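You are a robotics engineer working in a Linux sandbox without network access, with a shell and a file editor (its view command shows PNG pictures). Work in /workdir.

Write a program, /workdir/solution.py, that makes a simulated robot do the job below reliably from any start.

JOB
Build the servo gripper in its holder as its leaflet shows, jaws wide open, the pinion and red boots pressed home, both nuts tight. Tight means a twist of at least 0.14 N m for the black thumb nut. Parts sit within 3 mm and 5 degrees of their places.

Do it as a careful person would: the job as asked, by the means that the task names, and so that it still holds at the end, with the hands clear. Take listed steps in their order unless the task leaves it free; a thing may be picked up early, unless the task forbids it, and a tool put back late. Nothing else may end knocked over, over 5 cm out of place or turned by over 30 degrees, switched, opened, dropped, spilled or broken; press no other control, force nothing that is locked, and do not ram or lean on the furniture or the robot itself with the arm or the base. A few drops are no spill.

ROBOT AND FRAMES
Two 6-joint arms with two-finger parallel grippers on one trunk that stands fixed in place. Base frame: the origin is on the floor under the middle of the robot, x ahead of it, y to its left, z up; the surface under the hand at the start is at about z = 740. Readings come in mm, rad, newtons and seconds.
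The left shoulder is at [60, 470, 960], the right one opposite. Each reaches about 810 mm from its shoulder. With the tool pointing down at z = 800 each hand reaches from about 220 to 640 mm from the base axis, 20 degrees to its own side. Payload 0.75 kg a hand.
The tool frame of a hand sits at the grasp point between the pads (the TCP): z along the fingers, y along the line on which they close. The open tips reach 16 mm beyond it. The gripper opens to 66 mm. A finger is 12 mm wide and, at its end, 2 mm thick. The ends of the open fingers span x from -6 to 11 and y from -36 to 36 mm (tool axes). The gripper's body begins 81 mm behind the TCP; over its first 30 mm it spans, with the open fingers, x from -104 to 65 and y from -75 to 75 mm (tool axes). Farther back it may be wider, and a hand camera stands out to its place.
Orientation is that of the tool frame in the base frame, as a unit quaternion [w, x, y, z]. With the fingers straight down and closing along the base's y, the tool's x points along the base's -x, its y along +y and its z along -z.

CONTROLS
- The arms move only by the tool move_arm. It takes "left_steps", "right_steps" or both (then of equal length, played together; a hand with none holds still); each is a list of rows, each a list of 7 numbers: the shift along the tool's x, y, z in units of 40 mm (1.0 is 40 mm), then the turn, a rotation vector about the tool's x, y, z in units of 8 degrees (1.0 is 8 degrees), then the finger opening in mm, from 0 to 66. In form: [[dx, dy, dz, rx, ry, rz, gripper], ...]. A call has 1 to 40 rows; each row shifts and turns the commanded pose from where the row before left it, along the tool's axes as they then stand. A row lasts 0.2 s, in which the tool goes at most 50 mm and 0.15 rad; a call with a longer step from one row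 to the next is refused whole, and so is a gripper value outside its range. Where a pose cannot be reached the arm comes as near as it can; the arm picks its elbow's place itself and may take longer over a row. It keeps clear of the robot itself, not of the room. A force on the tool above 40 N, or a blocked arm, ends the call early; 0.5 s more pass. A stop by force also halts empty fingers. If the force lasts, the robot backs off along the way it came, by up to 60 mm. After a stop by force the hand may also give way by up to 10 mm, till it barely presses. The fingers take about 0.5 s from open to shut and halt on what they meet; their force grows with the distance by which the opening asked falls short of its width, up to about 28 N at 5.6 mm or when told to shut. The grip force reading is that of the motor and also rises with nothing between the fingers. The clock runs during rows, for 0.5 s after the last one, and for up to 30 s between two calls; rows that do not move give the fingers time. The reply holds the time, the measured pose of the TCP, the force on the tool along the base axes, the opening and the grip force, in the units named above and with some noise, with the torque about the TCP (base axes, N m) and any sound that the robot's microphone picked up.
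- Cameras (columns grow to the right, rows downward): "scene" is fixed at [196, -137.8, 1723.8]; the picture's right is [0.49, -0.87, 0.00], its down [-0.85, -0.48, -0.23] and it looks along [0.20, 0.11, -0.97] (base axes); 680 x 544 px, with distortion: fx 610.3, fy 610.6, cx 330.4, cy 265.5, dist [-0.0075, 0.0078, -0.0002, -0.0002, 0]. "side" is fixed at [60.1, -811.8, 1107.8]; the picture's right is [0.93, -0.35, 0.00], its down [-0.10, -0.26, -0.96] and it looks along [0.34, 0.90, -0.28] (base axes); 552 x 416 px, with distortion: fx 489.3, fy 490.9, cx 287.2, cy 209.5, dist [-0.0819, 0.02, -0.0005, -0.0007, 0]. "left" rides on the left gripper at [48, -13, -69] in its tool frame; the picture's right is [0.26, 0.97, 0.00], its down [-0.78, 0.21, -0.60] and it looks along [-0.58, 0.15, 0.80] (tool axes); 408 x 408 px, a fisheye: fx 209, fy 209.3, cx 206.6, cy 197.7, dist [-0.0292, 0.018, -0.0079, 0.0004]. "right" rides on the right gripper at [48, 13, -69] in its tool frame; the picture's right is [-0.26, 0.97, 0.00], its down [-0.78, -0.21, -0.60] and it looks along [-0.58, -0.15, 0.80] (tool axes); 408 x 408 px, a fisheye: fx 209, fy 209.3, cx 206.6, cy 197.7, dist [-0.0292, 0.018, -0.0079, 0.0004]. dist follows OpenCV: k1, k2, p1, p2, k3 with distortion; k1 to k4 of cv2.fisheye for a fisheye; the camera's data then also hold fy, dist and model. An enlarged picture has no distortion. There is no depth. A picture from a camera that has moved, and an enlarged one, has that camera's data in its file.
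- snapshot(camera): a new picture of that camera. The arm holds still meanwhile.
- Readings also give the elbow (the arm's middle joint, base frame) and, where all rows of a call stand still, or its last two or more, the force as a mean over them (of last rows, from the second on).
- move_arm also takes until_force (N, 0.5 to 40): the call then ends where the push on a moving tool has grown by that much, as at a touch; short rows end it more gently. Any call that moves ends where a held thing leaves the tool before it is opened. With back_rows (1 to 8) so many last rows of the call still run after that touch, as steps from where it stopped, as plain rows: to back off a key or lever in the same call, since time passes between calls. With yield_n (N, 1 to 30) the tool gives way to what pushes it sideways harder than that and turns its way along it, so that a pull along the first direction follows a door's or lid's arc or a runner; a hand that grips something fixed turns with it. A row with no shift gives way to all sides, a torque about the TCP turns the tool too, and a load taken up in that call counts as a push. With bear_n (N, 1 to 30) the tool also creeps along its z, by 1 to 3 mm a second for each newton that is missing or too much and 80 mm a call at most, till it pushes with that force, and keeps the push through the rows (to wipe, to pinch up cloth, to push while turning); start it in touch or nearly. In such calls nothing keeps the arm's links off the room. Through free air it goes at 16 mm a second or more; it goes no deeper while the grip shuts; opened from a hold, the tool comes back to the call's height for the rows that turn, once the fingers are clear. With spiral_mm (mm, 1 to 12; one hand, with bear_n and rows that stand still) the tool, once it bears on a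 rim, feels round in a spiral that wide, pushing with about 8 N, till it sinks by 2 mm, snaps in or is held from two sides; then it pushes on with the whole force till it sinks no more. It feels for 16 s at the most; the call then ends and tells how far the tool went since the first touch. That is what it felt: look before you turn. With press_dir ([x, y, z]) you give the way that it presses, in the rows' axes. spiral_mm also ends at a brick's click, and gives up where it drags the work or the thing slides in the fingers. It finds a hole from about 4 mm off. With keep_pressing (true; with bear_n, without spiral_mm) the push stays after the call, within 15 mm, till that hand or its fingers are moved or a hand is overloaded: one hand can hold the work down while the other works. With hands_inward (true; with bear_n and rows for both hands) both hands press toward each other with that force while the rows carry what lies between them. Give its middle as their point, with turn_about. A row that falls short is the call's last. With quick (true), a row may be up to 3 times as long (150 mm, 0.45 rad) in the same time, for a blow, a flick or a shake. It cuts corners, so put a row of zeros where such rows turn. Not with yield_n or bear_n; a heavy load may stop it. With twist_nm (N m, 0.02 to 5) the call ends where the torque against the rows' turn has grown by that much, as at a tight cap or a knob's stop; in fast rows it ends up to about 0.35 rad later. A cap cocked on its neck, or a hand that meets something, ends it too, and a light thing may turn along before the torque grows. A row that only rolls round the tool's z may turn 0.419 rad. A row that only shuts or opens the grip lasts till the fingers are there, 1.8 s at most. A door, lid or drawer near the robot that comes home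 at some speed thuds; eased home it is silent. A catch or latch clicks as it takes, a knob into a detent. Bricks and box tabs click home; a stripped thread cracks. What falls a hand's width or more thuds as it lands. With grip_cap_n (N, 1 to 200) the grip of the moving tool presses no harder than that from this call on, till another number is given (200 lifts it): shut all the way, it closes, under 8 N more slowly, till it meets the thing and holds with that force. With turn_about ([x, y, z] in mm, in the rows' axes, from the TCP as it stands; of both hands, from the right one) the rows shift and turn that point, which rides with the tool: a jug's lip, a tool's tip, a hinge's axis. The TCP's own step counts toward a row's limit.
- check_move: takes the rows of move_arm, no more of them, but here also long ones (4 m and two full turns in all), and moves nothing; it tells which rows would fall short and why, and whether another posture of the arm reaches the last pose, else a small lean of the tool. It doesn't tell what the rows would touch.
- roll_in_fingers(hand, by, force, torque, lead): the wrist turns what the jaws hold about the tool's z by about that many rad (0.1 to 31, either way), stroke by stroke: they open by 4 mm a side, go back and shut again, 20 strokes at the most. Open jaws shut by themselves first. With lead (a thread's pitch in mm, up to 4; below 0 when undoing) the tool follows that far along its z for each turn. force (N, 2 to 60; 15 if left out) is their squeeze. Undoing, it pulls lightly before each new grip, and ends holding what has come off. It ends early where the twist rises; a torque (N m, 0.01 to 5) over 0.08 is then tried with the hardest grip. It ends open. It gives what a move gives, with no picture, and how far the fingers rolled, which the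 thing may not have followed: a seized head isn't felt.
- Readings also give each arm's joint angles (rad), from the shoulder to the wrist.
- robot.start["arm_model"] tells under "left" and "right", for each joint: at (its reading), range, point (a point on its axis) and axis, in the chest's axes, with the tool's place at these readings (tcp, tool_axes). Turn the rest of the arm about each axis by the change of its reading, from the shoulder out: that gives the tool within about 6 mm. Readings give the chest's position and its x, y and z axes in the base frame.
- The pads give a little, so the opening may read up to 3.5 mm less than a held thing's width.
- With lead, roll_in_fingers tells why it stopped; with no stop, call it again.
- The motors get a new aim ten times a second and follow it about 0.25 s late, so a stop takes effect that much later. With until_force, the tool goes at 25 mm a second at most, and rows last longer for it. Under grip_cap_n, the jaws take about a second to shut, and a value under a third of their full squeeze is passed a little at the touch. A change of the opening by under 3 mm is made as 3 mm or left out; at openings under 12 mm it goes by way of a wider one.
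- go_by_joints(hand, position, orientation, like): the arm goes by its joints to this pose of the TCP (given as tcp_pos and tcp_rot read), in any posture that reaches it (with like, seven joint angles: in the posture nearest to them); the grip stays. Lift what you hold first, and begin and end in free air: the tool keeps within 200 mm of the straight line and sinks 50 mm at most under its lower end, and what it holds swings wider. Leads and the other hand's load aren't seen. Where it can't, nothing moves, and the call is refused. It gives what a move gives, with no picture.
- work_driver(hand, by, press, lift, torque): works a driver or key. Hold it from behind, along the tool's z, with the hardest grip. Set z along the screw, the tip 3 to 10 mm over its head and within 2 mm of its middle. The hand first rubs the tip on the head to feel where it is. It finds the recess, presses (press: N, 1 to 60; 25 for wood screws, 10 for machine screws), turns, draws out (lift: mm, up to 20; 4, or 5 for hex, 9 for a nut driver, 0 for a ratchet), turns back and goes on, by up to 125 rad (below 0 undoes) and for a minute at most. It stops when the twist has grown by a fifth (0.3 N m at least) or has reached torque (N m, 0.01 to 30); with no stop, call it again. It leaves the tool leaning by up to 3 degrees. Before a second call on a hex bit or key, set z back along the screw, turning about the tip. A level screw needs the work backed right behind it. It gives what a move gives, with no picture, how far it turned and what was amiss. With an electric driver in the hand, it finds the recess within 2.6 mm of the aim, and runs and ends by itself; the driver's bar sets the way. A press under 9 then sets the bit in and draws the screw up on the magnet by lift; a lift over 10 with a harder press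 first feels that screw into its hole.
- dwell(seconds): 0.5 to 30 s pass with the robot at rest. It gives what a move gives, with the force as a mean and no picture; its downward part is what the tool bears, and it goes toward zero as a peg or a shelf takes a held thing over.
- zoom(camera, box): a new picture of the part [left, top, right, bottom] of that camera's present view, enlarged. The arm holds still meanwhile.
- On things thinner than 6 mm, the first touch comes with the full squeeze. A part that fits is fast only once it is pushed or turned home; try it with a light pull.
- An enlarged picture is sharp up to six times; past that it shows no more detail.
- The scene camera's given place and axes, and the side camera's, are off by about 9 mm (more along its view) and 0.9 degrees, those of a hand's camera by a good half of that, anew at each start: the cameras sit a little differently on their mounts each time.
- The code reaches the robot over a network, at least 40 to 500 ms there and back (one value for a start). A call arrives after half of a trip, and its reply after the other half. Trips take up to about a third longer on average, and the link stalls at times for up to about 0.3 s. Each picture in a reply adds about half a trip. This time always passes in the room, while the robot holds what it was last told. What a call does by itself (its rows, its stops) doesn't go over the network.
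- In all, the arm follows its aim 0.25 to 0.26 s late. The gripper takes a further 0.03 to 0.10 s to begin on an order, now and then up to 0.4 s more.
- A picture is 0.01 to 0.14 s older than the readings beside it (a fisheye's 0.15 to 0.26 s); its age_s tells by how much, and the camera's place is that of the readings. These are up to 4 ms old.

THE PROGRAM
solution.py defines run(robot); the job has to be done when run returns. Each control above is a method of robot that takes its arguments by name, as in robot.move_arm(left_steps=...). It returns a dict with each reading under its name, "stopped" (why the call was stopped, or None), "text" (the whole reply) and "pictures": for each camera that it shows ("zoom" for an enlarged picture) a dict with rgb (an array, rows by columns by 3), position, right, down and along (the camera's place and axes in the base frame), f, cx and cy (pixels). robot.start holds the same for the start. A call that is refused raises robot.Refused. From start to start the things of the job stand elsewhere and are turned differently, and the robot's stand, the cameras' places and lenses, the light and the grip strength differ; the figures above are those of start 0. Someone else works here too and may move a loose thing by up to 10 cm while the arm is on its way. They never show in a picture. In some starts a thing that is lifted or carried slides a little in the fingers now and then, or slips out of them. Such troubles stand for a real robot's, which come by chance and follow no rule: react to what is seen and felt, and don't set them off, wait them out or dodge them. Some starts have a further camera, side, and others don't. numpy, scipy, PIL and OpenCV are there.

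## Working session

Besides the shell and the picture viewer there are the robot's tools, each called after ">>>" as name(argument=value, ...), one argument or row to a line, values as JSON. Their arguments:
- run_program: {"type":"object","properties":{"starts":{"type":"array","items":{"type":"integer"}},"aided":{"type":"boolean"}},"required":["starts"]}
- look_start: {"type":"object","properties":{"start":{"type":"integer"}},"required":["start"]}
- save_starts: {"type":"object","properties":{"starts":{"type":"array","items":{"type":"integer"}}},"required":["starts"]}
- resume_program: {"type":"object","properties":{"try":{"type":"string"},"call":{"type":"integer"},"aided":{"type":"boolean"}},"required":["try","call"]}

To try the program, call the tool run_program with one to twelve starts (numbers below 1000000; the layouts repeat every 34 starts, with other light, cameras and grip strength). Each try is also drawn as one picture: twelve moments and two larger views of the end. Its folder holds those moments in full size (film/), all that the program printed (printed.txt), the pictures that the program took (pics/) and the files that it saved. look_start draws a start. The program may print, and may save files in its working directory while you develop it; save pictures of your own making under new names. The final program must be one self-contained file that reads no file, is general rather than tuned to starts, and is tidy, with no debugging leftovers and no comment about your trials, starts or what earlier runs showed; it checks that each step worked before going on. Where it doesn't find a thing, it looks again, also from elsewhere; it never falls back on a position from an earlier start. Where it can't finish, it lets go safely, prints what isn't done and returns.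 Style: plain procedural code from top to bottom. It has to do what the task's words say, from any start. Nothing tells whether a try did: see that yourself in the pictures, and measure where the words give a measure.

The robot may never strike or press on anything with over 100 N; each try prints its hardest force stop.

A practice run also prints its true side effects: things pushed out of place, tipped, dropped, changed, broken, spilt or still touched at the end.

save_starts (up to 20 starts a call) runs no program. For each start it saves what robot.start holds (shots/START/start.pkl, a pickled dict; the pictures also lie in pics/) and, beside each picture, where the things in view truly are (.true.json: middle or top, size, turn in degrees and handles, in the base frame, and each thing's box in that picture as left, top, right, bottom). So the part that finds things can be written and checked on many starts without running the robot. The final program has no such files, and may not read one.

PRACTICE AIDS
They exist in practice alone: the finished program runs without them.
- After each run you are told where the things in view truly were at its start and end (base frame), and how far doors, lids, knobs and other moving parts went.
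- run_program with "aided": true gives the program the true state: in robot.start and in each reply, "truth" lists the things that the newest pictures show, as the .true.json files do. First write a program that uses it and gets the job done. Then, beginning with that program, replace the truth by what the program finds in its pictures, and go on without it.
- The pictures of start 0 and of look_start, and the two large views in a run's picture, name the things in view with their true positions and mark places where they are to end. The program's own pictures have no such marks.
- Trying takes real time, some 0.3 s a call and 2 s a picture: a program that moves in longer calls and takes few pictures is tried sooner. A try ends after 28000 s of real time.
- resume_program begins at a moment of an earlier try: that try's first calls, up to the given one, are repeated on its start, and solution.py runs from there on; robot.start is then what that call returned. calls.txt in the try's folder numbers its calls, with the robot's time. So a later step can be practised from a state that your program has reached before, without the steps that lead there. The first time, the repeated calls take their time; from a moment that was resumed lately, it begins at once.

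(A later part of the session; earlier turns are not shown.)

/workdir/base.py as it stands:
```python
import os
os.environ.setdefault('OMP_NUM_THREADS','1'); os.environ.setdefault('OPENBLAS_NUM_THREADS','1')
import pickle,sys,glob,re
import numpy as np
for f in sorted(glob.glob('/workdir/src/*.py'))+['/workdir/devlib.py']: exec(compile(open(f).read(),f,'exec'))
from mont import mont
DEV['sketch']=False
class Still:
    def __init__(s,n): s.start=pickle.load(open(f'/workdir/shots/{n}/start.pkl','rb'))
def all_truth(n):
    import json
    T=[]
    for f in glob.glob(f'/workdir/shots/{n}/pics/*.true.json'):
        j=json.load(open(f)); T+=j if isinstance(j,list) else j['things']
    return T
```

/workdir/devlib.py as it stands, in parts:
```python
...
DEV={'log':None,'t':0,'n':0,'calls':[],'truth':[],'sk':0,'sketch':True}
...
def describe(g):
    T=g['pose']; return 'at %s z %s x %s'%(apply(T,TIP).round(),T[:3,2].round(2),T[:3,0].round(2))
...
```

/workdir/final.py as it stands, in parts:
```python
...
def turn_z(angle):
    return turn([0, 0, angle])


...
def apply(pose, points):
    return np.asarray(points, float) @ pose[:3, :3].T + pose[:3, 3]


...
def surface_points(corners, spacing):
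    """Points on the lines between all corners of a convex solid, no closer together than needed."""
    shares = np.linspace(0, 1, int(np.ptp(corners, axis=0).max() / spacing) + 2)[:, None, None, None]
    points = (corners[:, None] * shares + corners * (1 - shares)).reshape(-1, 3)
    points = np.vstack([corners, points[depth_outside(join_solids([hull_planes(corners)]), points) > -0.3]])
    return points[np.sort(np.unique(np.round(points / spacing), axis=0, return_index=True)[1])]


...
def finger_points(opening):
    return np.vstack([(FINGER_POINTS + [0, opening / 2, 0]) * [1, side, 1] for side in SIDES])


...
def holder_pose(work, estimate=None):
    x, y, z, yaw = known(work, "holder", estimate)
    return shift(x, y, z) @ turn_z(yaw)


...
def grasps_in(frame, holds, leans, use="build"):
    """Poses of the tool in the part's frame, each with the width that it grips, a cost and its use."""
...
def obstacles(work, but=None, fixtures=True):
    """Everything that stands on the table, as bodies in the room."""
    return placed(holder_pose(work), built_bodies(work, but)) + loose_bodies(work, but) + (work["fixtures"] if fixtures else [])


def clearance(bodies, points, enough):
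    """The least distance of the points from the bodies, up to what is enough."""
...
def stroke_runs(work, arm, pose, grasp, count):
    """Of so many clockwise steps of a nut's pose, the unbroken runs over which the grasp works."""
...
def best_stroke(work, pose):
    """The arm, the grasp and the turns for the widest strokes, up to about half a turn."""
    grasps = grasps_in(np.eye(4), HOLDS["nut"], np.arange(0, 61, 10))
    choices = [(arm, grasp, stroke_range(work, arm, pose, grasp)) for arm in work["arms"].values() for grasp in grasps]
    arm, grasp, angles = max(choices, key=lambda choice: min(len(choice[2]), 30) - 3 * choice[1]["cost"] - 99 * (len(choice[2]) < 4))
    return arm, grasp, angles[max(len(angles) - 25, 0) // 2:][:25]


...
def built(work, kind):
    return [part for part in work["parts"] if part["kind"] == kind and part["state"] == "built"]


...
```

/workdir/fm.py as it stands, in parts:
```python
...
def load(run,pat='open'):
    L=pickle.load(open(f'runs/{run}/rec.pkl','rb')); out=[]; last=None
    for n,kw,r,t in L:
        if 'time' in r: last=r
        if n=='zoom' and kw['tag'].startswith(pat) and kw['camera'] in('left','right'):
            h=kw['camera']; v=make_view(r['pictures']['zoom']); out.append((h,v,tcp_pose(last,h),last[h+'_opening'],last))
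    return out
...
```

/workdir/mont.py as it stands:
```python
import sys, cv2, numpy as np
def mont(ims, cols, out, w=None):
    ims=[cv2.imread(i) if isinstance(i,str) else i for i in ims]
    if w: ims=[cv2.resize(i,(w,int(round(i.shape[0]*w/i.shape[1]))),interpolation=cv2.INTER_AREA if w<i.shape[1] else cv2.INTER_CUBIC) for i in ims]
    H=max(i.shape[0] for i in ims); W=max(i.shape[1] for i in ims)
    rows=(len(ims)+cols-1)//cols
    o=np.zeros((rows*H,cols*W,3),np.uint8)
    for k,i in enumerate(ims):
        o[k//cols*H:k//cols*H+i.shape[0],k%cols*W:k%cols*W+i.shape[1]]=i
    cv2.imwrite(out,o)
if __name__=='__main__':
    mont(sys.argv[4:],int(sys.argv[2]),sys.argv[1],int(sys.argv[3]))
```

```bash
cd /workdir; for s in 0 10 14; do n=$(grep "STEP nut" runs/028_start$s/log.txt | tail -1 | cut -d' ' -f1); awk -v n=$n '$1>=n-30 && $1<=n+32' runs/028_start$s/log.txt | grep -E "piece|STEP|tighten" | cut -c1-110; echo; done
```

```text
643 1185  piece 0.01 idle -0.03 walked 2.0 20.3 [17. 18. 0.] [-69.0, 145.0] [806.0, 806.0]
647 1195  piece -0.02 idle 0.02 walked 1.0 20.3 [-15. -15. 2.] [-69.0, 116.0] [806.0, 806.0]
648 1197  piece 0.05 idle 0.01 walked 1.6 20.3 [-7. -7. 3.] [-69.0, 87.0] [806.0, 806.0]
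649 1199  piece 0.09 idle 0.06 walked 1.8 20.3 [-2. -1. 7.] [-69.0, 57.0] [806.0, 806.0]
650 1200  piece 0.00 idle 0.01 walked 2.0 20.3 [-6. -7. 0.] [-69.0, 27.0] [806.0, 806.0]
651 1202  piece 0.04 idle 0.04 walked 2.3 20.3 [12. 13. 0.] [-69.0, -3.0] [806.0, 806.0]
652 1204  piece 0.04 idle -0.03 walked 2.1 20.3 [14. 14. 0.] [-69.0, -32.0] [806.0, 806.0]
656 1214  piece 0.13 idle 0.02 walked 2.2 20.3 [-17. -18. 3.] [-69.0, -62.0] [806.0, 806.0]
657 1215  piece 0.21 idle 0.01 walked 1.9 20.5 [-10. -10. 3.] [-69.0, -83.0] [806.0, 806.0]
661 1223  piece 0.22 idle 0.02 walked 1.2 20.5 [-15. -15. 2.] [-69.0, -91.0] [806.0, 806.0]
665 1229  piece 0.25 idle 0.02 walked 1.7 20.8 [-6. -8. 5.] [-69.0, -92.0] [806.0, 806.0]
673 1235 STEP nut [([518.0, -55.0, 814.0], -69.0, 0, [806.0, 822.0]), ([452.0, -55.0, 814.0], -92.0, 0, [806.0
675 1240 tighten right at [0. 0. 10.] z [0.5 0. -0.87] x [-0.87 0. -0.5 ] [-322.5 -465. ] 0.9572577961694577
679 1247  piece 1.87 idle -9.00 walked 5.4 30.7 [15. 3. 2.] [-69.0, -92.0] [808.0, 806.0]
680 1249  piece 0.04 idle -9.00 walked 6.2 30.7 [14. 12. -4.] [-69.0, -92.0] [806.0, 806.0]
681 1251  piece 0.05 idle -9.00 walked 2.2 30.7 [-10. -11. 2.] [-69.0, -92.0] [806.0, 806.0]
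682 1252  piece 0.10 idle -9.00 walked 4.1 30.7 [-10. -14. 2.] [-69.0, -92.0] [806.0, 806.0]
683 1254  piece 0.11 idle -9.00 walked 3.4 30.7 [-13. -15. 1.] [-69.0, -92.0] [806.0, 806.0]
689 1265  piece 0.16 idle 1.87 walked 1.0 20.5 [15. 10. -3.] [-69.0, -92.0] [806.0, 806.0]
690 1266  piece 0.26 idle 0.04 walked 1.2 20.5 [14. 11. -4.] [-69.0, -92.0] [806.0, 806.0]
694 1273  piece 0.24 idle 1.87 walked 1.5 20.5 [16. 11. -5.] [-70.0, -92.0] [806.0, 806.0]
695 1275  piece 0.28 idle 0.04 walked 1.2 20.5 [15. 10. -4.] [-70.0, -92.0] [806.0, 806.0]

711 1202  piece 0.06 idle 0.03 walked 0.5 20.4 [-8. 9. -1.] [-74.0, 173.0] [806.0, 807.0]
712 1203  piece 0.06 idle -0.01 walked 0.9 20.4 [-11. 12. 2.] [-74.0, 144.0] [806.0, 806.0]
713 1205  piece 0.05 idle 0.03 walked 1.0 20.4 [5. -6. -6.] [-74.0, 113.0] [806.0, 806.0]
714 1206  piece 0.08 idle -0.02 walked 0.7 20.4 [17. -18. -3.] [-74.0, 84.0] [806.0, 806.0]
715 1208  piece 0.03 idle -0.01 walked 0.9 20.4 [18. -20. -0.] [-74.0, 54.0] [806.0, 806.0]
721 1221  piece 0.02 idle 0.03 walked 0.7 20.4 [4. -4. 4.] [-73.0, 24.0] [806.0, 806.0]
722 1222  piece -0.01 idle 0.03 walked 0.3 20.4 [-7. 8. 0.] [-73.0, -6.0] [806.0, 806.0]
723 1224  piece 0.05 idle -0.01 walked 0.7 20.4 [-11. 11. 1.] [-73.0, -36.0] [806.0, 806.0]
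724 1225  piece 0.14 idle 0.03 walked 1.2 20.4 [13. -16. -0.] [-73.0, -65.0] [806.0, 806.0]
725 1227  piece 0.31 idle -0.02 walked 1.6 20.4 [17. -19. 0.] [-73.0, -92.0] [806.0, 806.0]
729 1236  piece 0.43 idle 0.03 walked 1.5 20.4 [-8. 8. 0.] [-73.0, -101.0] [806.0, 806.0]
733 1242  piece 0.40 idle 0.03 walked 2.8 20.4 [-13. 13. 2.] [-73.0, -102.0] [806.0, 806.0]
741 1248 STEP nut [([518.0, 45.0, 814.0], -73.0, 0, [806.0, 822.0]), ([452.0, 45.0, 814.0], -102.0, 0, [806.0,
743 1253 tighten left at [0. 0. 10.] z [0.5 0. -0.87] x [-0.87 0. -0.5 ] [-330. -465.] 1.3346662105719673
748 1261  piece 0.06 idle -9.00 walked 2.0 30.5 [13. -15. -4.] [-73.0, -102.0] [806.0, 806.0]
749 1262  piece -0.03 idle -9.00 walked 0.6 30.5 [14. -13. -5.] [-73.0, -102.0] [806.0, 806.0]
750 1264  piece 0.03 idle -9.00 walked 2.3 30.5 [-12. 9. 2.] [-73.0, -102.0] [806.0, 806.0]
751 1266  piece 0.10 idle -9.00 walked 1.1 30.5 [-15. 10. 1.] [-73.0, -102.0] [806.0, 806.0]
752 1267  piece 0.08 idle -9.00 walked 0.6 30.5 [-19. 12. 1.] [-73.0, -102.0] [806.0, 806.0]
758 1277  piece 0.32 idle 0.06 walked 0.5 20.7 [11. -15. -0.] [-74.0, -103.0] [806.0, 806.0]
762 1283  piece 0.31 idle 0.06 walked 1.1 20.7 [12. -15. -5.] [-74.0, -103.0] [806.0, 806.0]

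598 937  piece 0.03 idle 0.03 walked 0.8 20.5 [-9. 9. 2.] [-122.0, 123.0] [807.0, 806.0]
599 938  piece 0.05 idle 0.00 walked 0.5 20.5 [-6. 6. 2.] [-152.0, 123.0] [806.0, 806.0]
600 940  piece 0.01 idle 0.00 walked 0.4 20.5 [0. -1. 3.] [178.0, 123.0] [806.0, 806.0]
601 941  piece 0.02 idle -0.01 walked 1.0 20.5 [10. -11. -0.] [148.0, 124.0] [806.0, 806.0]
602 943  piece -0.03 idle -0.02 walked 1.5 20.5 [7. -7. -0.] [118.0, 124.0] [806.0, 806.0]
603 944  piece 0.06 idle 0.08 walked 1.4 20.5 [6. -7. 0.] [88.0, 123.0] [806.0, 806.0]
607 953  piece 0.01 idle 0.03 walked 1.1 20.5 [-12. 13. 4.] [57.0, 123.0] [806.0, 806.0]
608 955  piece 0.06 idle 0.00 walked 1.0 20.5 [-11. 10. 3.] [28.0, 123.0] [806.0, 806.0]
609 956  piece 0.08 idle 0.00 walked 1.0 20.5 [-10. 10. 4.] [-2.0, 123.0] [806.0, 806.0]
610 958  piece 0.17 idle -0.01 walked 0.8 20.5 [13. -12. -0.] [-32.0, 123.0] [806.0, 806.0]
615 966  piece 0.42 idle 0.03 walked 0.8 20.5 [-8. 6. 6.] [-50.0, 123.0] [806.0, 806.0]
619 972  piece 0.43 idle 0.03 walked 1.9 20.5 [-2. 0. 6.] [-51.0, 123.0] [806.0, 806.0]
627 977 STEP nut [([452.0, 95.0, 814.0], -51.0, 0, [806.0, 822.0]), ([518.0, 95.0, 814.0], 123.0, 0, [806.0, 8
629 981 tighten left at [0. 0. 9.] z [0.17 0. -0.98] x [-0.98 0. -0.17] [-315. -487.5] 0.6526828448910464
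636 989  piece 0.08 idle -9.00 walked 1.2 30.6 [17. -17. -3.] [-51.0, 123.0] [806.0, 806.0]
637 990  piece 0.06 idle -9.00 walked 2.1 30.6 [16. -14. -4.] [-51.0, 123.0] [806.0, 806.0]
638 992  piece 0.02 idle -9.00 walked 0.6 30.6 [-13. 11. 0.] [-51.0, 123.0] [806.0, 806.0]
639 993  piece 0.03 idle -9.00 walked 0.7 30.6 [-12. 8. 1.] [-51.0, 123.0] [806.0, 806.0]
640 995  piece 0.03 idle -9.00 walked 0.2 30.6 [-16. 12. 1.] [-51.0, 123.0] [806.0, 806.0]
641 996  piece 0.03 idle -9.00 walked 0.7 30.6 [-14. 10. 2.] [-51.0, 123.0] [806.0, 806.0]
644 1004  piece 0.41 idle 0.08 walked 1.7 20.5 [19. -16. -4.] [-51.0, 123.0] [806.0, 806.0]
648 1009  piece 0.49 idle 0.08 walked 1.1 20.5 [19. -18. -4.] [-51.0, 122.0] [806.0, 806.0]
```

```bash
cd /workdir; for s in 10 14 9; do n=$(grep "STEP nut" runs/028_start$s/log.txt | head -1 | cut -d' ' -f1); awk -v n=$n '$1>=n-34 && $1<=n+1' runs/028_start$s/log.txt | grep -E "piece|STEP|tighten" | cut -c1-110; echo; done; cat runs/028_start10/printed.txt | head -20; python - <<'EOF'
import pickle
C=pickle.load(open('/workdir/runs/028_start10/rec.pkl','rb'))
print([t for t in C[760][2]['truth'] if 'nut' in t['name']])
print(C[758][2]['text'][-900:])
EOF
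```

```text
562 899  piece 0.09 idle 0.04 walked 0.9 20.4 [-16. 9. 0.] [24.0, -75.0] [806.0, 740.0]
563 900  piece 0.14 idle 0.08 walked 0.8 20.4 [-18. 11. 1.] [10.0, -75.0] [806.0, 740.0]
569 911  piece 0.12 idle 0.03 walked 1.3 20.4 [11. -14. -3.] [-20.0, -75.0] [806.0, 740.0]
570 912  piece 0.08 idle 0.03 walked 0.5 20.4 [12. -12. -3.] [-49.0, -75.0] [806.0, 740.0]
571 914  piece 0.19 idle 0.05 walked 0.7 20.4 [-10. 6. 3.] [-75.0, -75.0] [806.0, 740.0]
572 916  piece 0.22 idle 0.04 walked 1.8 20.2 [-15. 10. 5.] [-93.0, -75.0] [806.0, 740.0]
579 927  piece 0.23 idle 0.03 walked 1.1 19.9 [11. -12. -0.] [-102.0, -75.0] [806.0, 740.0]
585 935  piece 0.16 idle 0.03 walked 1.0 20.4 [11. -14. -2.] [-106.0, -75.0] [806.0, 740.0]
586 937  piece 0.14 idle 0.03 walked 0.4 20.4 [13. -13. -4.] [-117.0, -75.0] [806.0, 740.0]
587 938  piece 0.09 idle 0.05 walked 0.8 20.7 [-12. 9. 3.] [-123.0, -75.0] [806.0, 740.0]
588 940  piece 0.24 idle 0.04 walked 1.9 20.7 [-14. 9. 2.] [-127.0, -75.0] [806.0, 740.0]
596 946 STEP nut [([518.0, 45.0, 814.0], -119.0, 0, [806.0, 822.0]), ([597.0, -42.0, 748.0], -75.0, 0, [740.0,

453 663  piece 0.02 idle -0.01 walked 1.0 20.5 [-14. 12. 3.] [-95.0, 26.0] [740.0, 806.0]
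454 664  piece 0.06 idle 0.02 walked 1.4 20.5 [-18. 13. 2.] [-95.0, -4.0] [740.0, 806.0]
455 665  piece -0.03 idle 0.06 walked 1.5 20.5 [12. -9. 8.] [-95.0, -26.0] [740.0, 806.0]
459 675  piece 0.07 idle 0.04 walked 0.5 20.5 [17. -17. -1.] [-95.0, -57.0] [740.0, 806.0]
460 676  piece 0.03 idle 0.03 walked 0.4 20.5 [14. -13. -1.] [-95.0, -87.0] [740.0, 806.0]
461 678  piece 0.01 idle -0.04 walked 0.6 20.5 [-5. 4. 4.] [-95.0, -117.0] [740.0, 806.0]
462 679  piece 0.07 idle -0.01 walked 0.6 20.5 [-14. 10. 3.] [-95.0, -146.0] [740.0, 806.0]
463 681  piece 0.10 idle 0.02 walked 0.6 20.5 [-19. 13. 2.] [-95.0, -176.0] [740.0, 806.0]
464 682  piece 0.13 idle 0.06 walked 0.6 20.5 [-17. 13. 0.] [-95.0, 162.0] [740.0, 806.0]
470 693  piece 0.18 idle 0.04 walked 0.7 20.5 [17. -16. -1.] [-95.0, 139.0] [740.0, 806.0]
471 695  piece 0.20 idle 0.03 walked 1.1 20.5 [14. -13. -2.] [-95.0, 123.0] [740.0, 806.0]
475 700  piece 0.23 idle 0.04 walked 0.3 20.5 [17. -15. -1.] [-95.0, 109.0] [740.0, 806.0]
479 705  piece 0.27 idle 0.04 walked 0.6 20.5 [15. -14. -0.] [-95.0, 104.0] [740.0, 806.0]
487 710 STEP nut [([403.0, -60.0, 748.0], -95.0, 0, [740.0, 756.0]), ([518.0, 95.0, 814.0], 109.0, 0, [806.0, 

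481 829  piece 0.09 idle 0.07 walked 0.4 20.3 [-10. -11. 0.] [34.0, 167.0] [807.0, 740.0]
482 830  piece 0.10 idle 0.13 walked 0.7 20.3 [-10. -13. 2.] [4.0, 167.0] [806.0, 740.0]
483 832  piece 0.14 idle 0.11 walked 1.0 20.3 [-12. -17. 2.] [-19.0, 167.0] [806.0, 740.0]
487 842  piece 0.02 idle 0.02 walked 0.1 20.3 [17. 12. -4.] [-48.0, 167.0] [806.0, 740.0]
488 844  piece 0.01 idle 0.05 walked 0.7 20.3 [12. 10. -4.] [-78.0, 167.0] [806.0, 740.0]
489 845  piece 0.09 idle 0.07 walked 0.5 20.3 [-8. -9. 2.] [-108.0, 167.0] [806.0, 740.0]
490 847  piece 0.08 idle 0.13 walked 0.7 20.3 [-11. -14. 3.] [-138.0, 167.0] [806.0, 740.0]
491 848  piece 0.15 idle 0.11 walked 1.4 20.3 [-13. -17. 2.] [-161.0, 167.0] [806.0, 740.0]
495 858  piece 0.11 idle 0.02 walked 1.0 20.3 [14. 9. -2.] [169.0, 167.0] [806.0, 740.0]
496 860  piece 0.08 idle 0.05 walked 0.5 20.3 [11. 9. -4.] [139.0, 167.0] [806.0, 740.0]
497 861  piece 0.15 idle 0.07 walked 0.1 20.3 [-11. -10. 2.] [110.0, 167.0] [806.0, 740.0]
498 863  piece 0.15 idle 0.13 walked 1.2 20.3 [-10. -14. 2.] [90.0, 167.0] [806.0, 740.0]
499 864  piece 0.26 idle 0.11 walked 2.7 20.6 [-14. -20. 4.] [77.0, 167.0] [806.0, 740.0]
503 874  piece 0.27 idle 0.02 walked 0.5 20.6 [15. 9. -4.] [64.0, 167.0] [806.0, 740.0]
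507 880  piece 0.31 idle 0.02 walked 0.4 20.6 [16. 11. -4.] [55.0, 167.0] [806.0, 740.0]
515 887 STEP nut [([518.0, -55.0, 814.0], 57.0, 0, [806.0, 822.0]), ([255.0, -61.0, 748.0], 167.0, 0, [740.0, 

The gripper is built.
[{'name': 'black thumb nut', 'centre': [518.0, 45.0, 814.0], 'size': [22.0, 22.0, 16.0], 'yaw': -74.0, 'tilt': 0, 'foot_top_z': [806.0, 822.0]}, {'name': 'black thumb nut', 'centre': [452.0, 45.0, 814.0], 'size': [22.0, 22.0, 16.0], 'yaw': -103.0, 'tilt': 0, 'foot_top_z': [806.0, 822.0]}]
time: 1277.0
left_tcp_pos: [511.7, 44.8, 831.4]
left_tcp_rot: [0.252, -0.001, 0.966, -0.053]
left_wrist_force: [10.9, -15.1, -0.1]
left_torque: [0.26, 0.06, 0.32]
left_opening: 20.7
left_grasp_force: 33.2
left_joint angles: [0.852, 0.826, 0.0, 1.14, -0.431, 0.794, 1.098]
left_elbow: [232.2, 274.0, 1120.0]
right_tcp_pos: [297.0, -477.1, 1028.1]
right_tcp_rot: [0.018, -0.024, 1.0, 0.006]
right_wrist_force: [0.3, -0.5, 0.1]
right_torque: [0.01, 0.02, 0.07]
right_opening: 66.1
right_grasp_force: 0.1
right_joint angles: [-0.042, -0.421, 0.0, 2.093, 0.014, 1.435, -0.093]
right_elbow: [-7.9, -466.9, 1258.0]
left joints allow a turn about the tool's z of: [4.014, -1.92]
chest position: [-0.1, 0.2, 960.1]
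chest axes: [[1.0, 0.0, 0.0], [0.0, 1.0, 0.0], [0.0, 0.0, 1.0]]
```

```bash
cd /workdir; grep -E "tighten " runs/028_start0/log.txt | cut -c1-150; awk '$1>=672 && $1<=680' runs/028_start0/log.txt | cut -c1-200;  python - <<'EOF'
import pickle,numpy as np
C=pickle.load(open('/workdir/runs/028_start0/rec.pkl','rb'))
for i in list(range(433,441))+list(range(674,686)):
    n,kw,r=C[i]
    if 'right_tcp_pos' in r: print(i,len(kw.get('right_steps',[])),r['right_tcp_pos'],np.round(r['right_joint angles'],2),r['right_opening'],r['right_wrist_force'],r['right_torque'],[(t['centre'],t['tilt']) for t in r['truth'] if 'housing' in t['name']])
EOF
```

```text
380 586 tighten right at [0. 0. 10.] z [0.5 0. -0.87] x [-0.87 0. -0.5 ] [-322.5 -465. ] 6.0
582 1016 tighten right at [0. 0. 8.] z [0. 0. -1.] x [-1. 0. -0.] [-315. -495.] 6.0
675 1240 tighten right at [0. 0. 10.] z [0.5 0. -0.87] x [-0.87 0. -0.5 ] [-322.5 -465. ] 0.9572577961694577
672 1235 built nut right found 0.34 n 94 [0.1 1.2 -0. 1.6 -1. -0. ]
673 1235 STEP nut [([518.0, -55.0, 814.0], -69.0, 0, [806.0, 822.0]), ([452.0, -55.0, 814.0], -92.0, 0, [806.0, 822.0])] [([485.0, -55.0, 778.0], -91.0, 0, [744.0, 813.0])]
673 1235 CHECKPOINT done nut cpu 89
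673 1235 [('l', 30, 30.0), ('l', 30, 15.0), ('l', 40, 22.5), ('l', 40, 7.5), ('l', 50, 7.5), ('l', 50, 7.5), ('r', 10, 90.0), ('r', 10, 37.5), ('r', 20, 135.0), ('r', 20, 60.0), ('r', 30, 150.0), ('r'
675 1240 refine right found 0.57 n 373 surprise 0.8 [0.2 -0.3 -0.1 -0. 0.1 0.1]
675 1240 tighten right at [0. 0. 10.] z [0.5 0. -0.87] x [-0.87 0. -0.5 ] [-322.5 -465. ] 0.9572577961694577
676 1243 sink 12 [-2.4 -3.5 -3.7] [-0.5 -0.5 -0.2] [6. 3. 3.]
677 1244 sink 4 [2.4 1.7 5.4] [1.3 -2.1 -0.4] [-19. -11. 1.]
678 1245 sink 0 [-1. 0.7 -1.3] [1. -1.2 -0.4] [-3. -1. -5.]
679 1247  piece 1.87 idle -9.00 walked 5.4 30.7 [15. 3. 2.] [-69.0, -92.0] [808.0, 806.0]
680 1249  piece 0.04 idle -9.00 walked 6.2 30.7 [14. 12. -4.] [-69.0, -92.0] [806.0, 806.0]
433 20 [515.7, -57.4, 828.6] [ 0.88  1.12  0.    0.55 -0.48  1.41  1.54] 20.5 [-15.2, -18.6, 1.9] [0.21, -0.23, 0.16] [([486.0, -55.0, 778.0], 0)]
434 1 [515.6, -56.3, 828.0] [ 0.88  1.13  0.    0.53 -0.47  1.42  1.54] 30.4 [-14.8, -19.1, 0.6] [0.17, -0.21, 0.13] [([485.0, -55.0, 778.0], 0)]
435 19 [522.5, -59.3, 839.8] [ 0.55  1.09  0.    0.62  0.58  1.36 -1.44] 30.4 [-19.9, -12.2, 0.4] [0.18, -0.15, -0.15] [([485.0, -55.0, 778.0], 0)]
436 5 [523.1, -61.1, 838.2] [ 0.59  0.84  0.    1.1   0.55  0.89 -1.06] 30.4 [16.8, 10.5, -5.2] [0.01, 0.22, 0.04] [([485.0, -55.0, 778.0], 0)]
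437 4 [519.4, -61.8, 835.5] [ 0.68  0.74  0.    1.29  0.25  0.61 -0.31] 30.4 [14.0, 10.8, -4.2] [-0.09, 0.26, 0.05] [([485.0, -55.0, 778.0], 0)]
438 4 [517.4, -65.6, 829.8] [ 0.78  0.76  0.    1.26 -0.29  0.66  0.67] 30.4 [-10.5, -11.7, 1.6] [0.27, -0.08, 0.04] [([485.0, -55.0, 778.0], 0)]
439 4 [514.8, -59.4, 828.4] [ 0.86  0.9   0.    1.   -0.47  1.02  1.28] 30.4 [-10.9, -13.1, 1.2] [0.25, -0.04, 0.06] [([485.0, -55.0, 778.0], 0)]
440 3 [516.0, -56.5, 829.0] [ 0.88  1.13  0.    0.52 -0.47  1.43  1.52] 30.4 [-12.6, -16.7, 0.6] [0.04, -0.09, 0.09] [([485.0, -55.0, 778.0], 0)]
674 8 [523.1, -61.8, 872.2] [ 0.55  1.07  0.    0.55  0.57  1.45 -1.4 ] 30.7 [-20.4, -12.6, 0.2] [0.02, -0.26, -0.15] [([485.0, -55.0, 778.0], 0)]
676 5 [525.5, -57.8, 853.8] [ 0.55  1.12  0.    0.51  0.58  1.44 -1.41] 30.7 [5.6, 3.0, 3.3] [-0.26, 0.14, 0.16] [([485.0, -55.0, 778.0], 0)]
677 3 [521.1, -62.4, 836.7] [ 0.55  1.14  0.    0.52  0.57  1.45 -1.4 ] 30.7 [-19.0, -10.9, 1.0] [0.19, -0.2, -0.11] [([485.0, -55.0, 778.0], 0)]
678 1 [524.2, -61.5, 839.4] [ 0.55  1.14  0.    0.5   0.57  1.44 -1.41] 30.7 [-2.9, -0.7, -5.1] [0.04, 0.09, 0.03] [([485.0, -55.0, 778.0], 0)]
679 5 [524.1, -67.2, 839.3] [ 0.58  0.83  0.    1.11  0.55  0.9  -1.15] 30.7 [14.8, 2.9, 1.6] [-0.04, 1.43, 1.87] [([484.0, -55.0, 780.0], 2)]
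680 5 [518.3, -57.5, 830.8] [ 0.7   0.77  0.    1.25  0.2   0.63 -0.16] 30.7 [14.3, 11.8, -4.3] [-0.1, 0.24, 0.04] [([485.0, -55.0, 778.0], 0)]
681 4 [515.5, -64.2, 828.8] [ 0.78  0.76  0.    1.26 -0.28  0.67  0.67] 30.7 [-9.9, -10.7, 1.9] [0.23, -0.1, 0.05] [([485.0, -55.0, 778.0], 0)]
682 4 [518.3, -63.9, 828.4] [ 0.85  0.9   0.    1.   -0.48  1.02  1.28] 30.7 [-10.3, -13.8, 1.6] [0.2, 0.02, 0.1] [([485.0, -55.0, 778.0], 0)]
683 3 [514.0, -55.0, 826.1] [ 0.89  1.14  0.    0.52 -0.47  1.43  1.53] 30.7 [-12.6, -15.2, 1.1] [0.01, -0.15, 0.11] [([485.0, -55.0, 778.0], 0)]
684 1 [515.0, -56.6, 829.0] [ 0.89  1.14  0.    0.5  -0.48  1.45  1.53] 30.7 [-1.0, -2.0, 1.1] [0.05, 0.09, -0.01] [([485.0, -55.0, 778.0], 0)]
685 19 [522.4, -61.3, 835.8] [ 0.55  1.09  0.    0.62  0.57  1.37 -1.44] 30.7 [-18.5, -11.7, 1.7] [0.16, -0.07, -0.12] [([485.0, -55.0, 778.0], 0)]
```

```bash
cd /workdir; cat > t47.py <<'EOF'
from base import *
DEV['log']=open('/dev/null','w')
for run,n in (('028_start0',673),('028_start10',741),('028_start14',627)):
    work=pickle.load(open(f'runs/{run}/state_{n}.pkl','rb'))
    for part in built(work,'nut'):
        pose=holder_pose(work)@part['seat']
        arm,grasp,angles=best_stroke(work,pose)
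        bodies=[b for b in obstacles(work) if b[0] is not SHAPES['nut'] or np.linalg.norm((b[1]-pose)[:2,3])>10]
        print(run,pose[:3,3].round(),arm['hand'],describe(grasp),angles[[0,-1]]/DEG)
        F=finger_points(grasp['width']+2*STROKE_GAP)
        print(' tips',np.array([clearance(bodies,apply(pose@turn_z(a)@grasp['pose'],F[F[:,2]>0]),30) for a in angles]).round())
        print(' root',np.array([clearance(bodies,apply(pose@turn_z(a)@grasp['pose'],F[F[:,2]<=0]),30) for a in angles]).round())
        print(' hand',np.array([clearance(bodies,apply(pose@turn_z(a)@grasp['pose'],HAND_POINTS),40) for a in angles]).round())
EOF
python t47.py
```

```text
028_start0 [521. -55. 805.] right at [ 0.  0. 10.] z [ 0.5   0.   -0.87] x [-0.87  0.   -0.5 ] [-322.5 -465. ]
 tips [7. 7. 7. 7. 7. 7. 7. 7. 7. 7. 7. 7. 7. 7. 7. 7. 7. 7. 7. 7.]
 root [ 4.  1.  4.  4.  6.  7.  7.  8. 11. 10.  7.  7.  4.  4.  4.  1.  4.  4.  4.  7.]
 hand [27. 24. 23. 23. 23. 23. 23. 23. 23. 23. 23. 23. 23. 23. 23. 24. 23. 23. 23. 23.]
028_start0 [455. -54. 805.] right at [0. 0. 8.] z [ 0.  0. -1.] x [-1.  0. -0.] [-315. -495.]
 tips [7. 7. 7. 7. 7. 7. 7. 7. 7. 7. 7. 7. 7. 7. 7. 7. 7. 7. 7. 7. 7. 7. 7. 7. 7.]
 root [12. 12.  9.  6.  7.  9. 12. 15. 16. 12. 12.  9.  8.  9. 12. 12. 10.  8.  5.  9.  5.  8. 10. 12. 12.]
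 hand [40 40 40 40 40 40 40 40 40 40 40 40 40 40 40 40 40 40 40 40 40 40 40 40 40]
028_start10 [514.  46. 804.] left at [ 0.  0. 10.] z [ 0.5   0.   -0.87] x [-0.87  0.   -0.5 ] [-330. -465.]
 tips [7. 7. 7. 7. 7. 7. 7. 7. 7. 7. 7. 7. 7. 7. 7. 7. 7. 7. 7.]
 root [ 4.  4.  4.  1.  4.  4.  4.  7.  7. 10. 11.  9.  7.  7.  6.  4.  4.  1.  4.]
 hand [23. 23. 23. 24. 23. 23. 23. 23. 23. 23. 23. 23. 23. 23. 23. 23. 23. 23. 27.]
028_start10 [448.  47. 804.] left at [0. 0. 8.] z [ 0.  0. -1.] x [-1.  0. -0.] [-367.5 -547.5]
 tips [7. 7. 7. 7. 7. 7. 7. 7. 7. 7. 7. 7. 7. 7. 7. 7. 7. 7. 7. 7. 7. 7. 7. 7. 7.]
 root [ 9. 12. 12.  9.  7.  5.  9.  6.  8. 10. 12. 12.  9.  8.  9. 12. 12. 16. 15. 12.  9.  7.  6.  9. 12.]
 hand [40 40 40 40 40 40 40 40 40 40 40 40 40 40 40 40 40 40 40 40 40 40 40 40 40]
028_start14 [520. 107. 804.] left at [0. 0. 9.] z [ 0.17  0.   -0.98] x [-0.98  0.   -0.17] [-315.  -487.5]
 tips [7. 7. 7. 7. 7. 7. 7. 7. 7. 7. 7. 7. 7. 7. 7. 7. 7. 7. 7. 7. 7. 7. 7. 7.]
 root [ 9. 12. 10. 10.  7.  7.  9.  7.  7. 10. 10. 12.  9.  9. 10. 12. 15. 17. 15. 11. 10.  7.  7.  9.]
 hand [36. 36. 36. 36. 36. 36. 36. 36. 36. 36. 36. 36. 36. 36. 36. 36. 36. 36. 36. 36. 36. 36. 40. 40.]
028_start14 [454. 107. 804.] left at [0. 0. 8.] z [ 0.  0. -1.] x [-1.  0. -0.] [-352.5 -532.5]
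 tips [7. 7. 7. 7. 7. 7. 7. 7. 7. 7. 7. 7. 7. 7. 7. 7. 7. 7. 7. 7. 7. 7. 7. 7. 7.]
 root [ 9.  9. 12. 12. 11.  9.  6.  9.  6.  9. 10. 12. 12.  9.  8.  9. 12. 13. 16. 15. 12.  9.  8.  6.  9.]
 hand [40 40 40 40 40 40 40 40 40 40 40 40 40 40 40 40 40 40 40 40 40 40 40 40 40]
```

```bash
cd /workdir; cat > t48.py <<'EOF'
from base import *
DEV['log']=open('/dev/null','w')
work=pickle.load(open(f'runs/028_start0/state_673.pkl','rb'))
work['parts']=[p for p in work['parts'] if p['state']=='built']; work['fixtures']=[]
DENSE=np.vstack([surface_points(piece,3.5) for piece in FINGERS[1]['pieces']]); DENSE=DENSE[DENSE[:,2]<0]; print(len(DENSE),len(FINGER_POINTS))
def runs(arm,pose,grasp,need):
    bodies=[b for b in obstacles(work) if b[0] is not SHAPES['nut'] or np.linalg.norm((b[1]-pose)[:2,3])>10]
    P=np.vstack([(DENSE+[0,grasp['width']/2+STROKE_GAP,0])*[1,s,1] for s in SIDES])
    out=[]
    for r in stroke_runs(work,arm,pose,grasp,96):
        cur=[]
        for a in r:
            if clearance(bodies,apply(pose@turn_z(a)@grasp['pose'],P),10)>need: cur.append(a)
            else: out.append(cur); cur=[]
        out.append(cur)
    return max(map(len,out))*7.5-7.5
for xy in ((485,-55),(485,-5),(535,-5),(535,95),(585,-5)):
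    work['estimate'][:2]=xy
    pose=holder_pose(work)@max((p['seat'] for p in built(work,'nut')),key=lambda s:(holder_pose(work)@s)[0,3])
    for z in (7,9):
      for need in (0,3.5):
        R=[]
        for arm in work['arms'].values():
            for g in grasps_in(np.eye(4),[(0,0,z,0,21.4,0)],np.arange(0,56,5)):
                L=runs(arm,pose,g,need)
                if L>0: R.append((L,arm['hand'][0],round(np.arccos(-g['pose'][2,2])/DEG),'F' if g['pose'][0,0]>0 else 'u'))
        print(xy,z,need,sorted(R,reverse=True)[:6],flush=True)
EOF
timeout 550 python t48.py
```

```text
645 255
(485, -55) 7 0 [(142.5, 'r', 30, 'u'), (142.5, 'r', 25, 'u'), (127.5, 'r', 35, 'u'), (127.5, 'r', 20, 'u'), (120.0, 'r', 15, 'u'), (90.0, 'r', 10, 'u')]
(485, -55) 7 3.5 [(127.5, 'r', 20, 'u'), (120.0, 'r', 15, 'u'), (90.0, 'r', 30, 'u'), (90.0, 'r', 25, 'u'), (90.0, 'r', 10, 'u'), (37.5, 'r', 15, 'F')]
(485, -55) 9 0 [(142.5, 'r', 35, 'u'), (142.5, 'r', 30, 'u'), (142.5, 'r', 25, 'u'), (127.5, 'r', 20, 'u'), (120.0, 'r', 15, 'u'), (90.0, 'r', 10, 'u')]
(485, -55) 9 3.5 [(142.5, 'r', 25, 'u'), (127.5, 'r', 20, 'u'), (120.0, 'r', 15, 'u'), (90.0, 'r', 30, 'u'), (90.0, 'r', 10, 'u'), (60.0, 'r', 35, 'u')]
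(485, -5) 7 0 [(105.0, 'r', 35, 'u'), (105.0, 'r', 30, 'u'), (105.0, 'l', 35, 'u'), (90.0, 'r', 25, 'u'), (90.0, 'l', 30, 'u'), (75.0, 'l', 25, 'u')]
(485, -5) 7 3.5 [(90.0, 'r', 30, 'u'), (82.5, 'r', 25, 'u'), (82.5, 'l', 30, 'u'), (75.0, 'l', 25, 'u'), (60.0, 'r', 20, 'u'), (30.0, 'l', 20, 'u')]
(485, -5) 9 0 [(105.0, 'r', 35, 'u'), (105.0, 'r', 30, 'u'), (105.0, 'l', 35, 'u'), (90.0, 'r', 25, 'u'), (90.0, 'l', 30, 'u'), (75.0, 'l', 25, 'u')]
(485, -5) 9 3.5 [(90.0, 'r', 30, 'u'), (90.0, 'r', 25, 'u'), (82.5, 'l', 30, 'u'), (75.0, 'l', 25, 'u'), (60.0, 'r', 35, 'u'), (60.0, 'r', 20, 'u')]
(535, -5) 7 0 [(67.5, 'r', 35, 'u'), (52.5, 'l', 35, 'u'), (45.0, 'r', 30, 'u'), (22.5, 'r', 35, 'F'), (22.5, 'r', 30, 'F'), (22.5, 'l', 35, 'F')]
(535, -5) 7 3.5 [(45.0, 'r', 30, 'u'), (22.5, 'r', 35, 'u'), (22.5, 'r', 30, 'F'), (22.5, 'l', 35, 'u'), (22.5, 'l', 30, 'u'), (15.0, 'l', 30, 'F')]
(535, -5) 9 0 [(67.5, 'r', 40, 'u'), (67.5, 'r', 35, 'u'), (60.0, 'l', 40, 'u'), (52.5, 'l', 35, 'u'), (45.0, 'r', 30, 'u'), (22.5, 'r', 35, 'F')]
(535, -5) 9 3.5 [(52.5, 'r', 35, 'u'), (45.0, 'r', 30, 'u'), (45.0, 'l', 35, 'u'), (22.5, 'r', 30, 'F'), (22.5, 'l', 30, 'u'), (15.0, 'r', 40, 'u')]
(535, 95) 7 0 [(127.5, 'l', 35, 'u'), (127.5, 'l', 30, 'u'), (120.0, 'l', 25, 'u'), (105.0, 'l', 20, 'u'), (82.5, 'l', 15, 'u'), (45.0, 'l', 25, 'F')]
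(535, 95) 7 3.5 [(105.0, 'l', 20, 'u'), (90.0, 'l', 30, 'u'), (90.0, 'l', 25, 'u'), (82.5, 'l', 15, 'u'), (37.5, 'l', 25, 'F'), (37.5, 'l', 20, 'F')]
(535, 95) 9 0 [(127.5, 'l', 35, 'u'), (127.5, 'l', 30, 'u'), (120.0, 'l', 25, 'u'), (105.0, 'l', 20, 'u'), (82.5, 'l', 15, 'u'), (52.5, 'l', 25, 'F')]
(535, 95) 9 3.5 [(120.0, 'l', 25, 'u'), (105.0, 'l', 20, 'u'), (90.0, 'l', 30, 'u'), (82.5, 'l', 15, 'u'), (60.0, 'l', 35, 'u'), (45.0, 'l', 25, 'F')]
(585, -5) 7 0 [(15.0, 'r', 45, 'u'), (15.0, 'l', 45, 'u'), (7.5, 'r', 55, 'F'), (7.5, 'r', 50, 'u'), (7.5, 'r', 50, 'F'), (7.5, 'r', 45, 'F')]
(585, -5) 7 3.5 [(7.5, 'r', 45, 'u'), (7.5, 'r', 40, 'u'), (7.5, 'r', 40, 'F'), (7.5, 'l', 45, 'u')]
(585, -5) 9 0 [(30.0, 'r', 40, 'u'), (15.0, 'r', 45, 'u'), (15.0, 'l', 45, 'u'), (7.5, 'r', 55, 'F'), (7.5, 'r', 50, 'u'), (7.5, 'r', 50, 'F')]
(585, -5) 9 3.5 [(7.5, 'r', 45, 'u'), (7.5, 'r', 40, 'u'), (7.5, 'r', 40, 'F'), (7.5, 'l', 45, 'u')]
```

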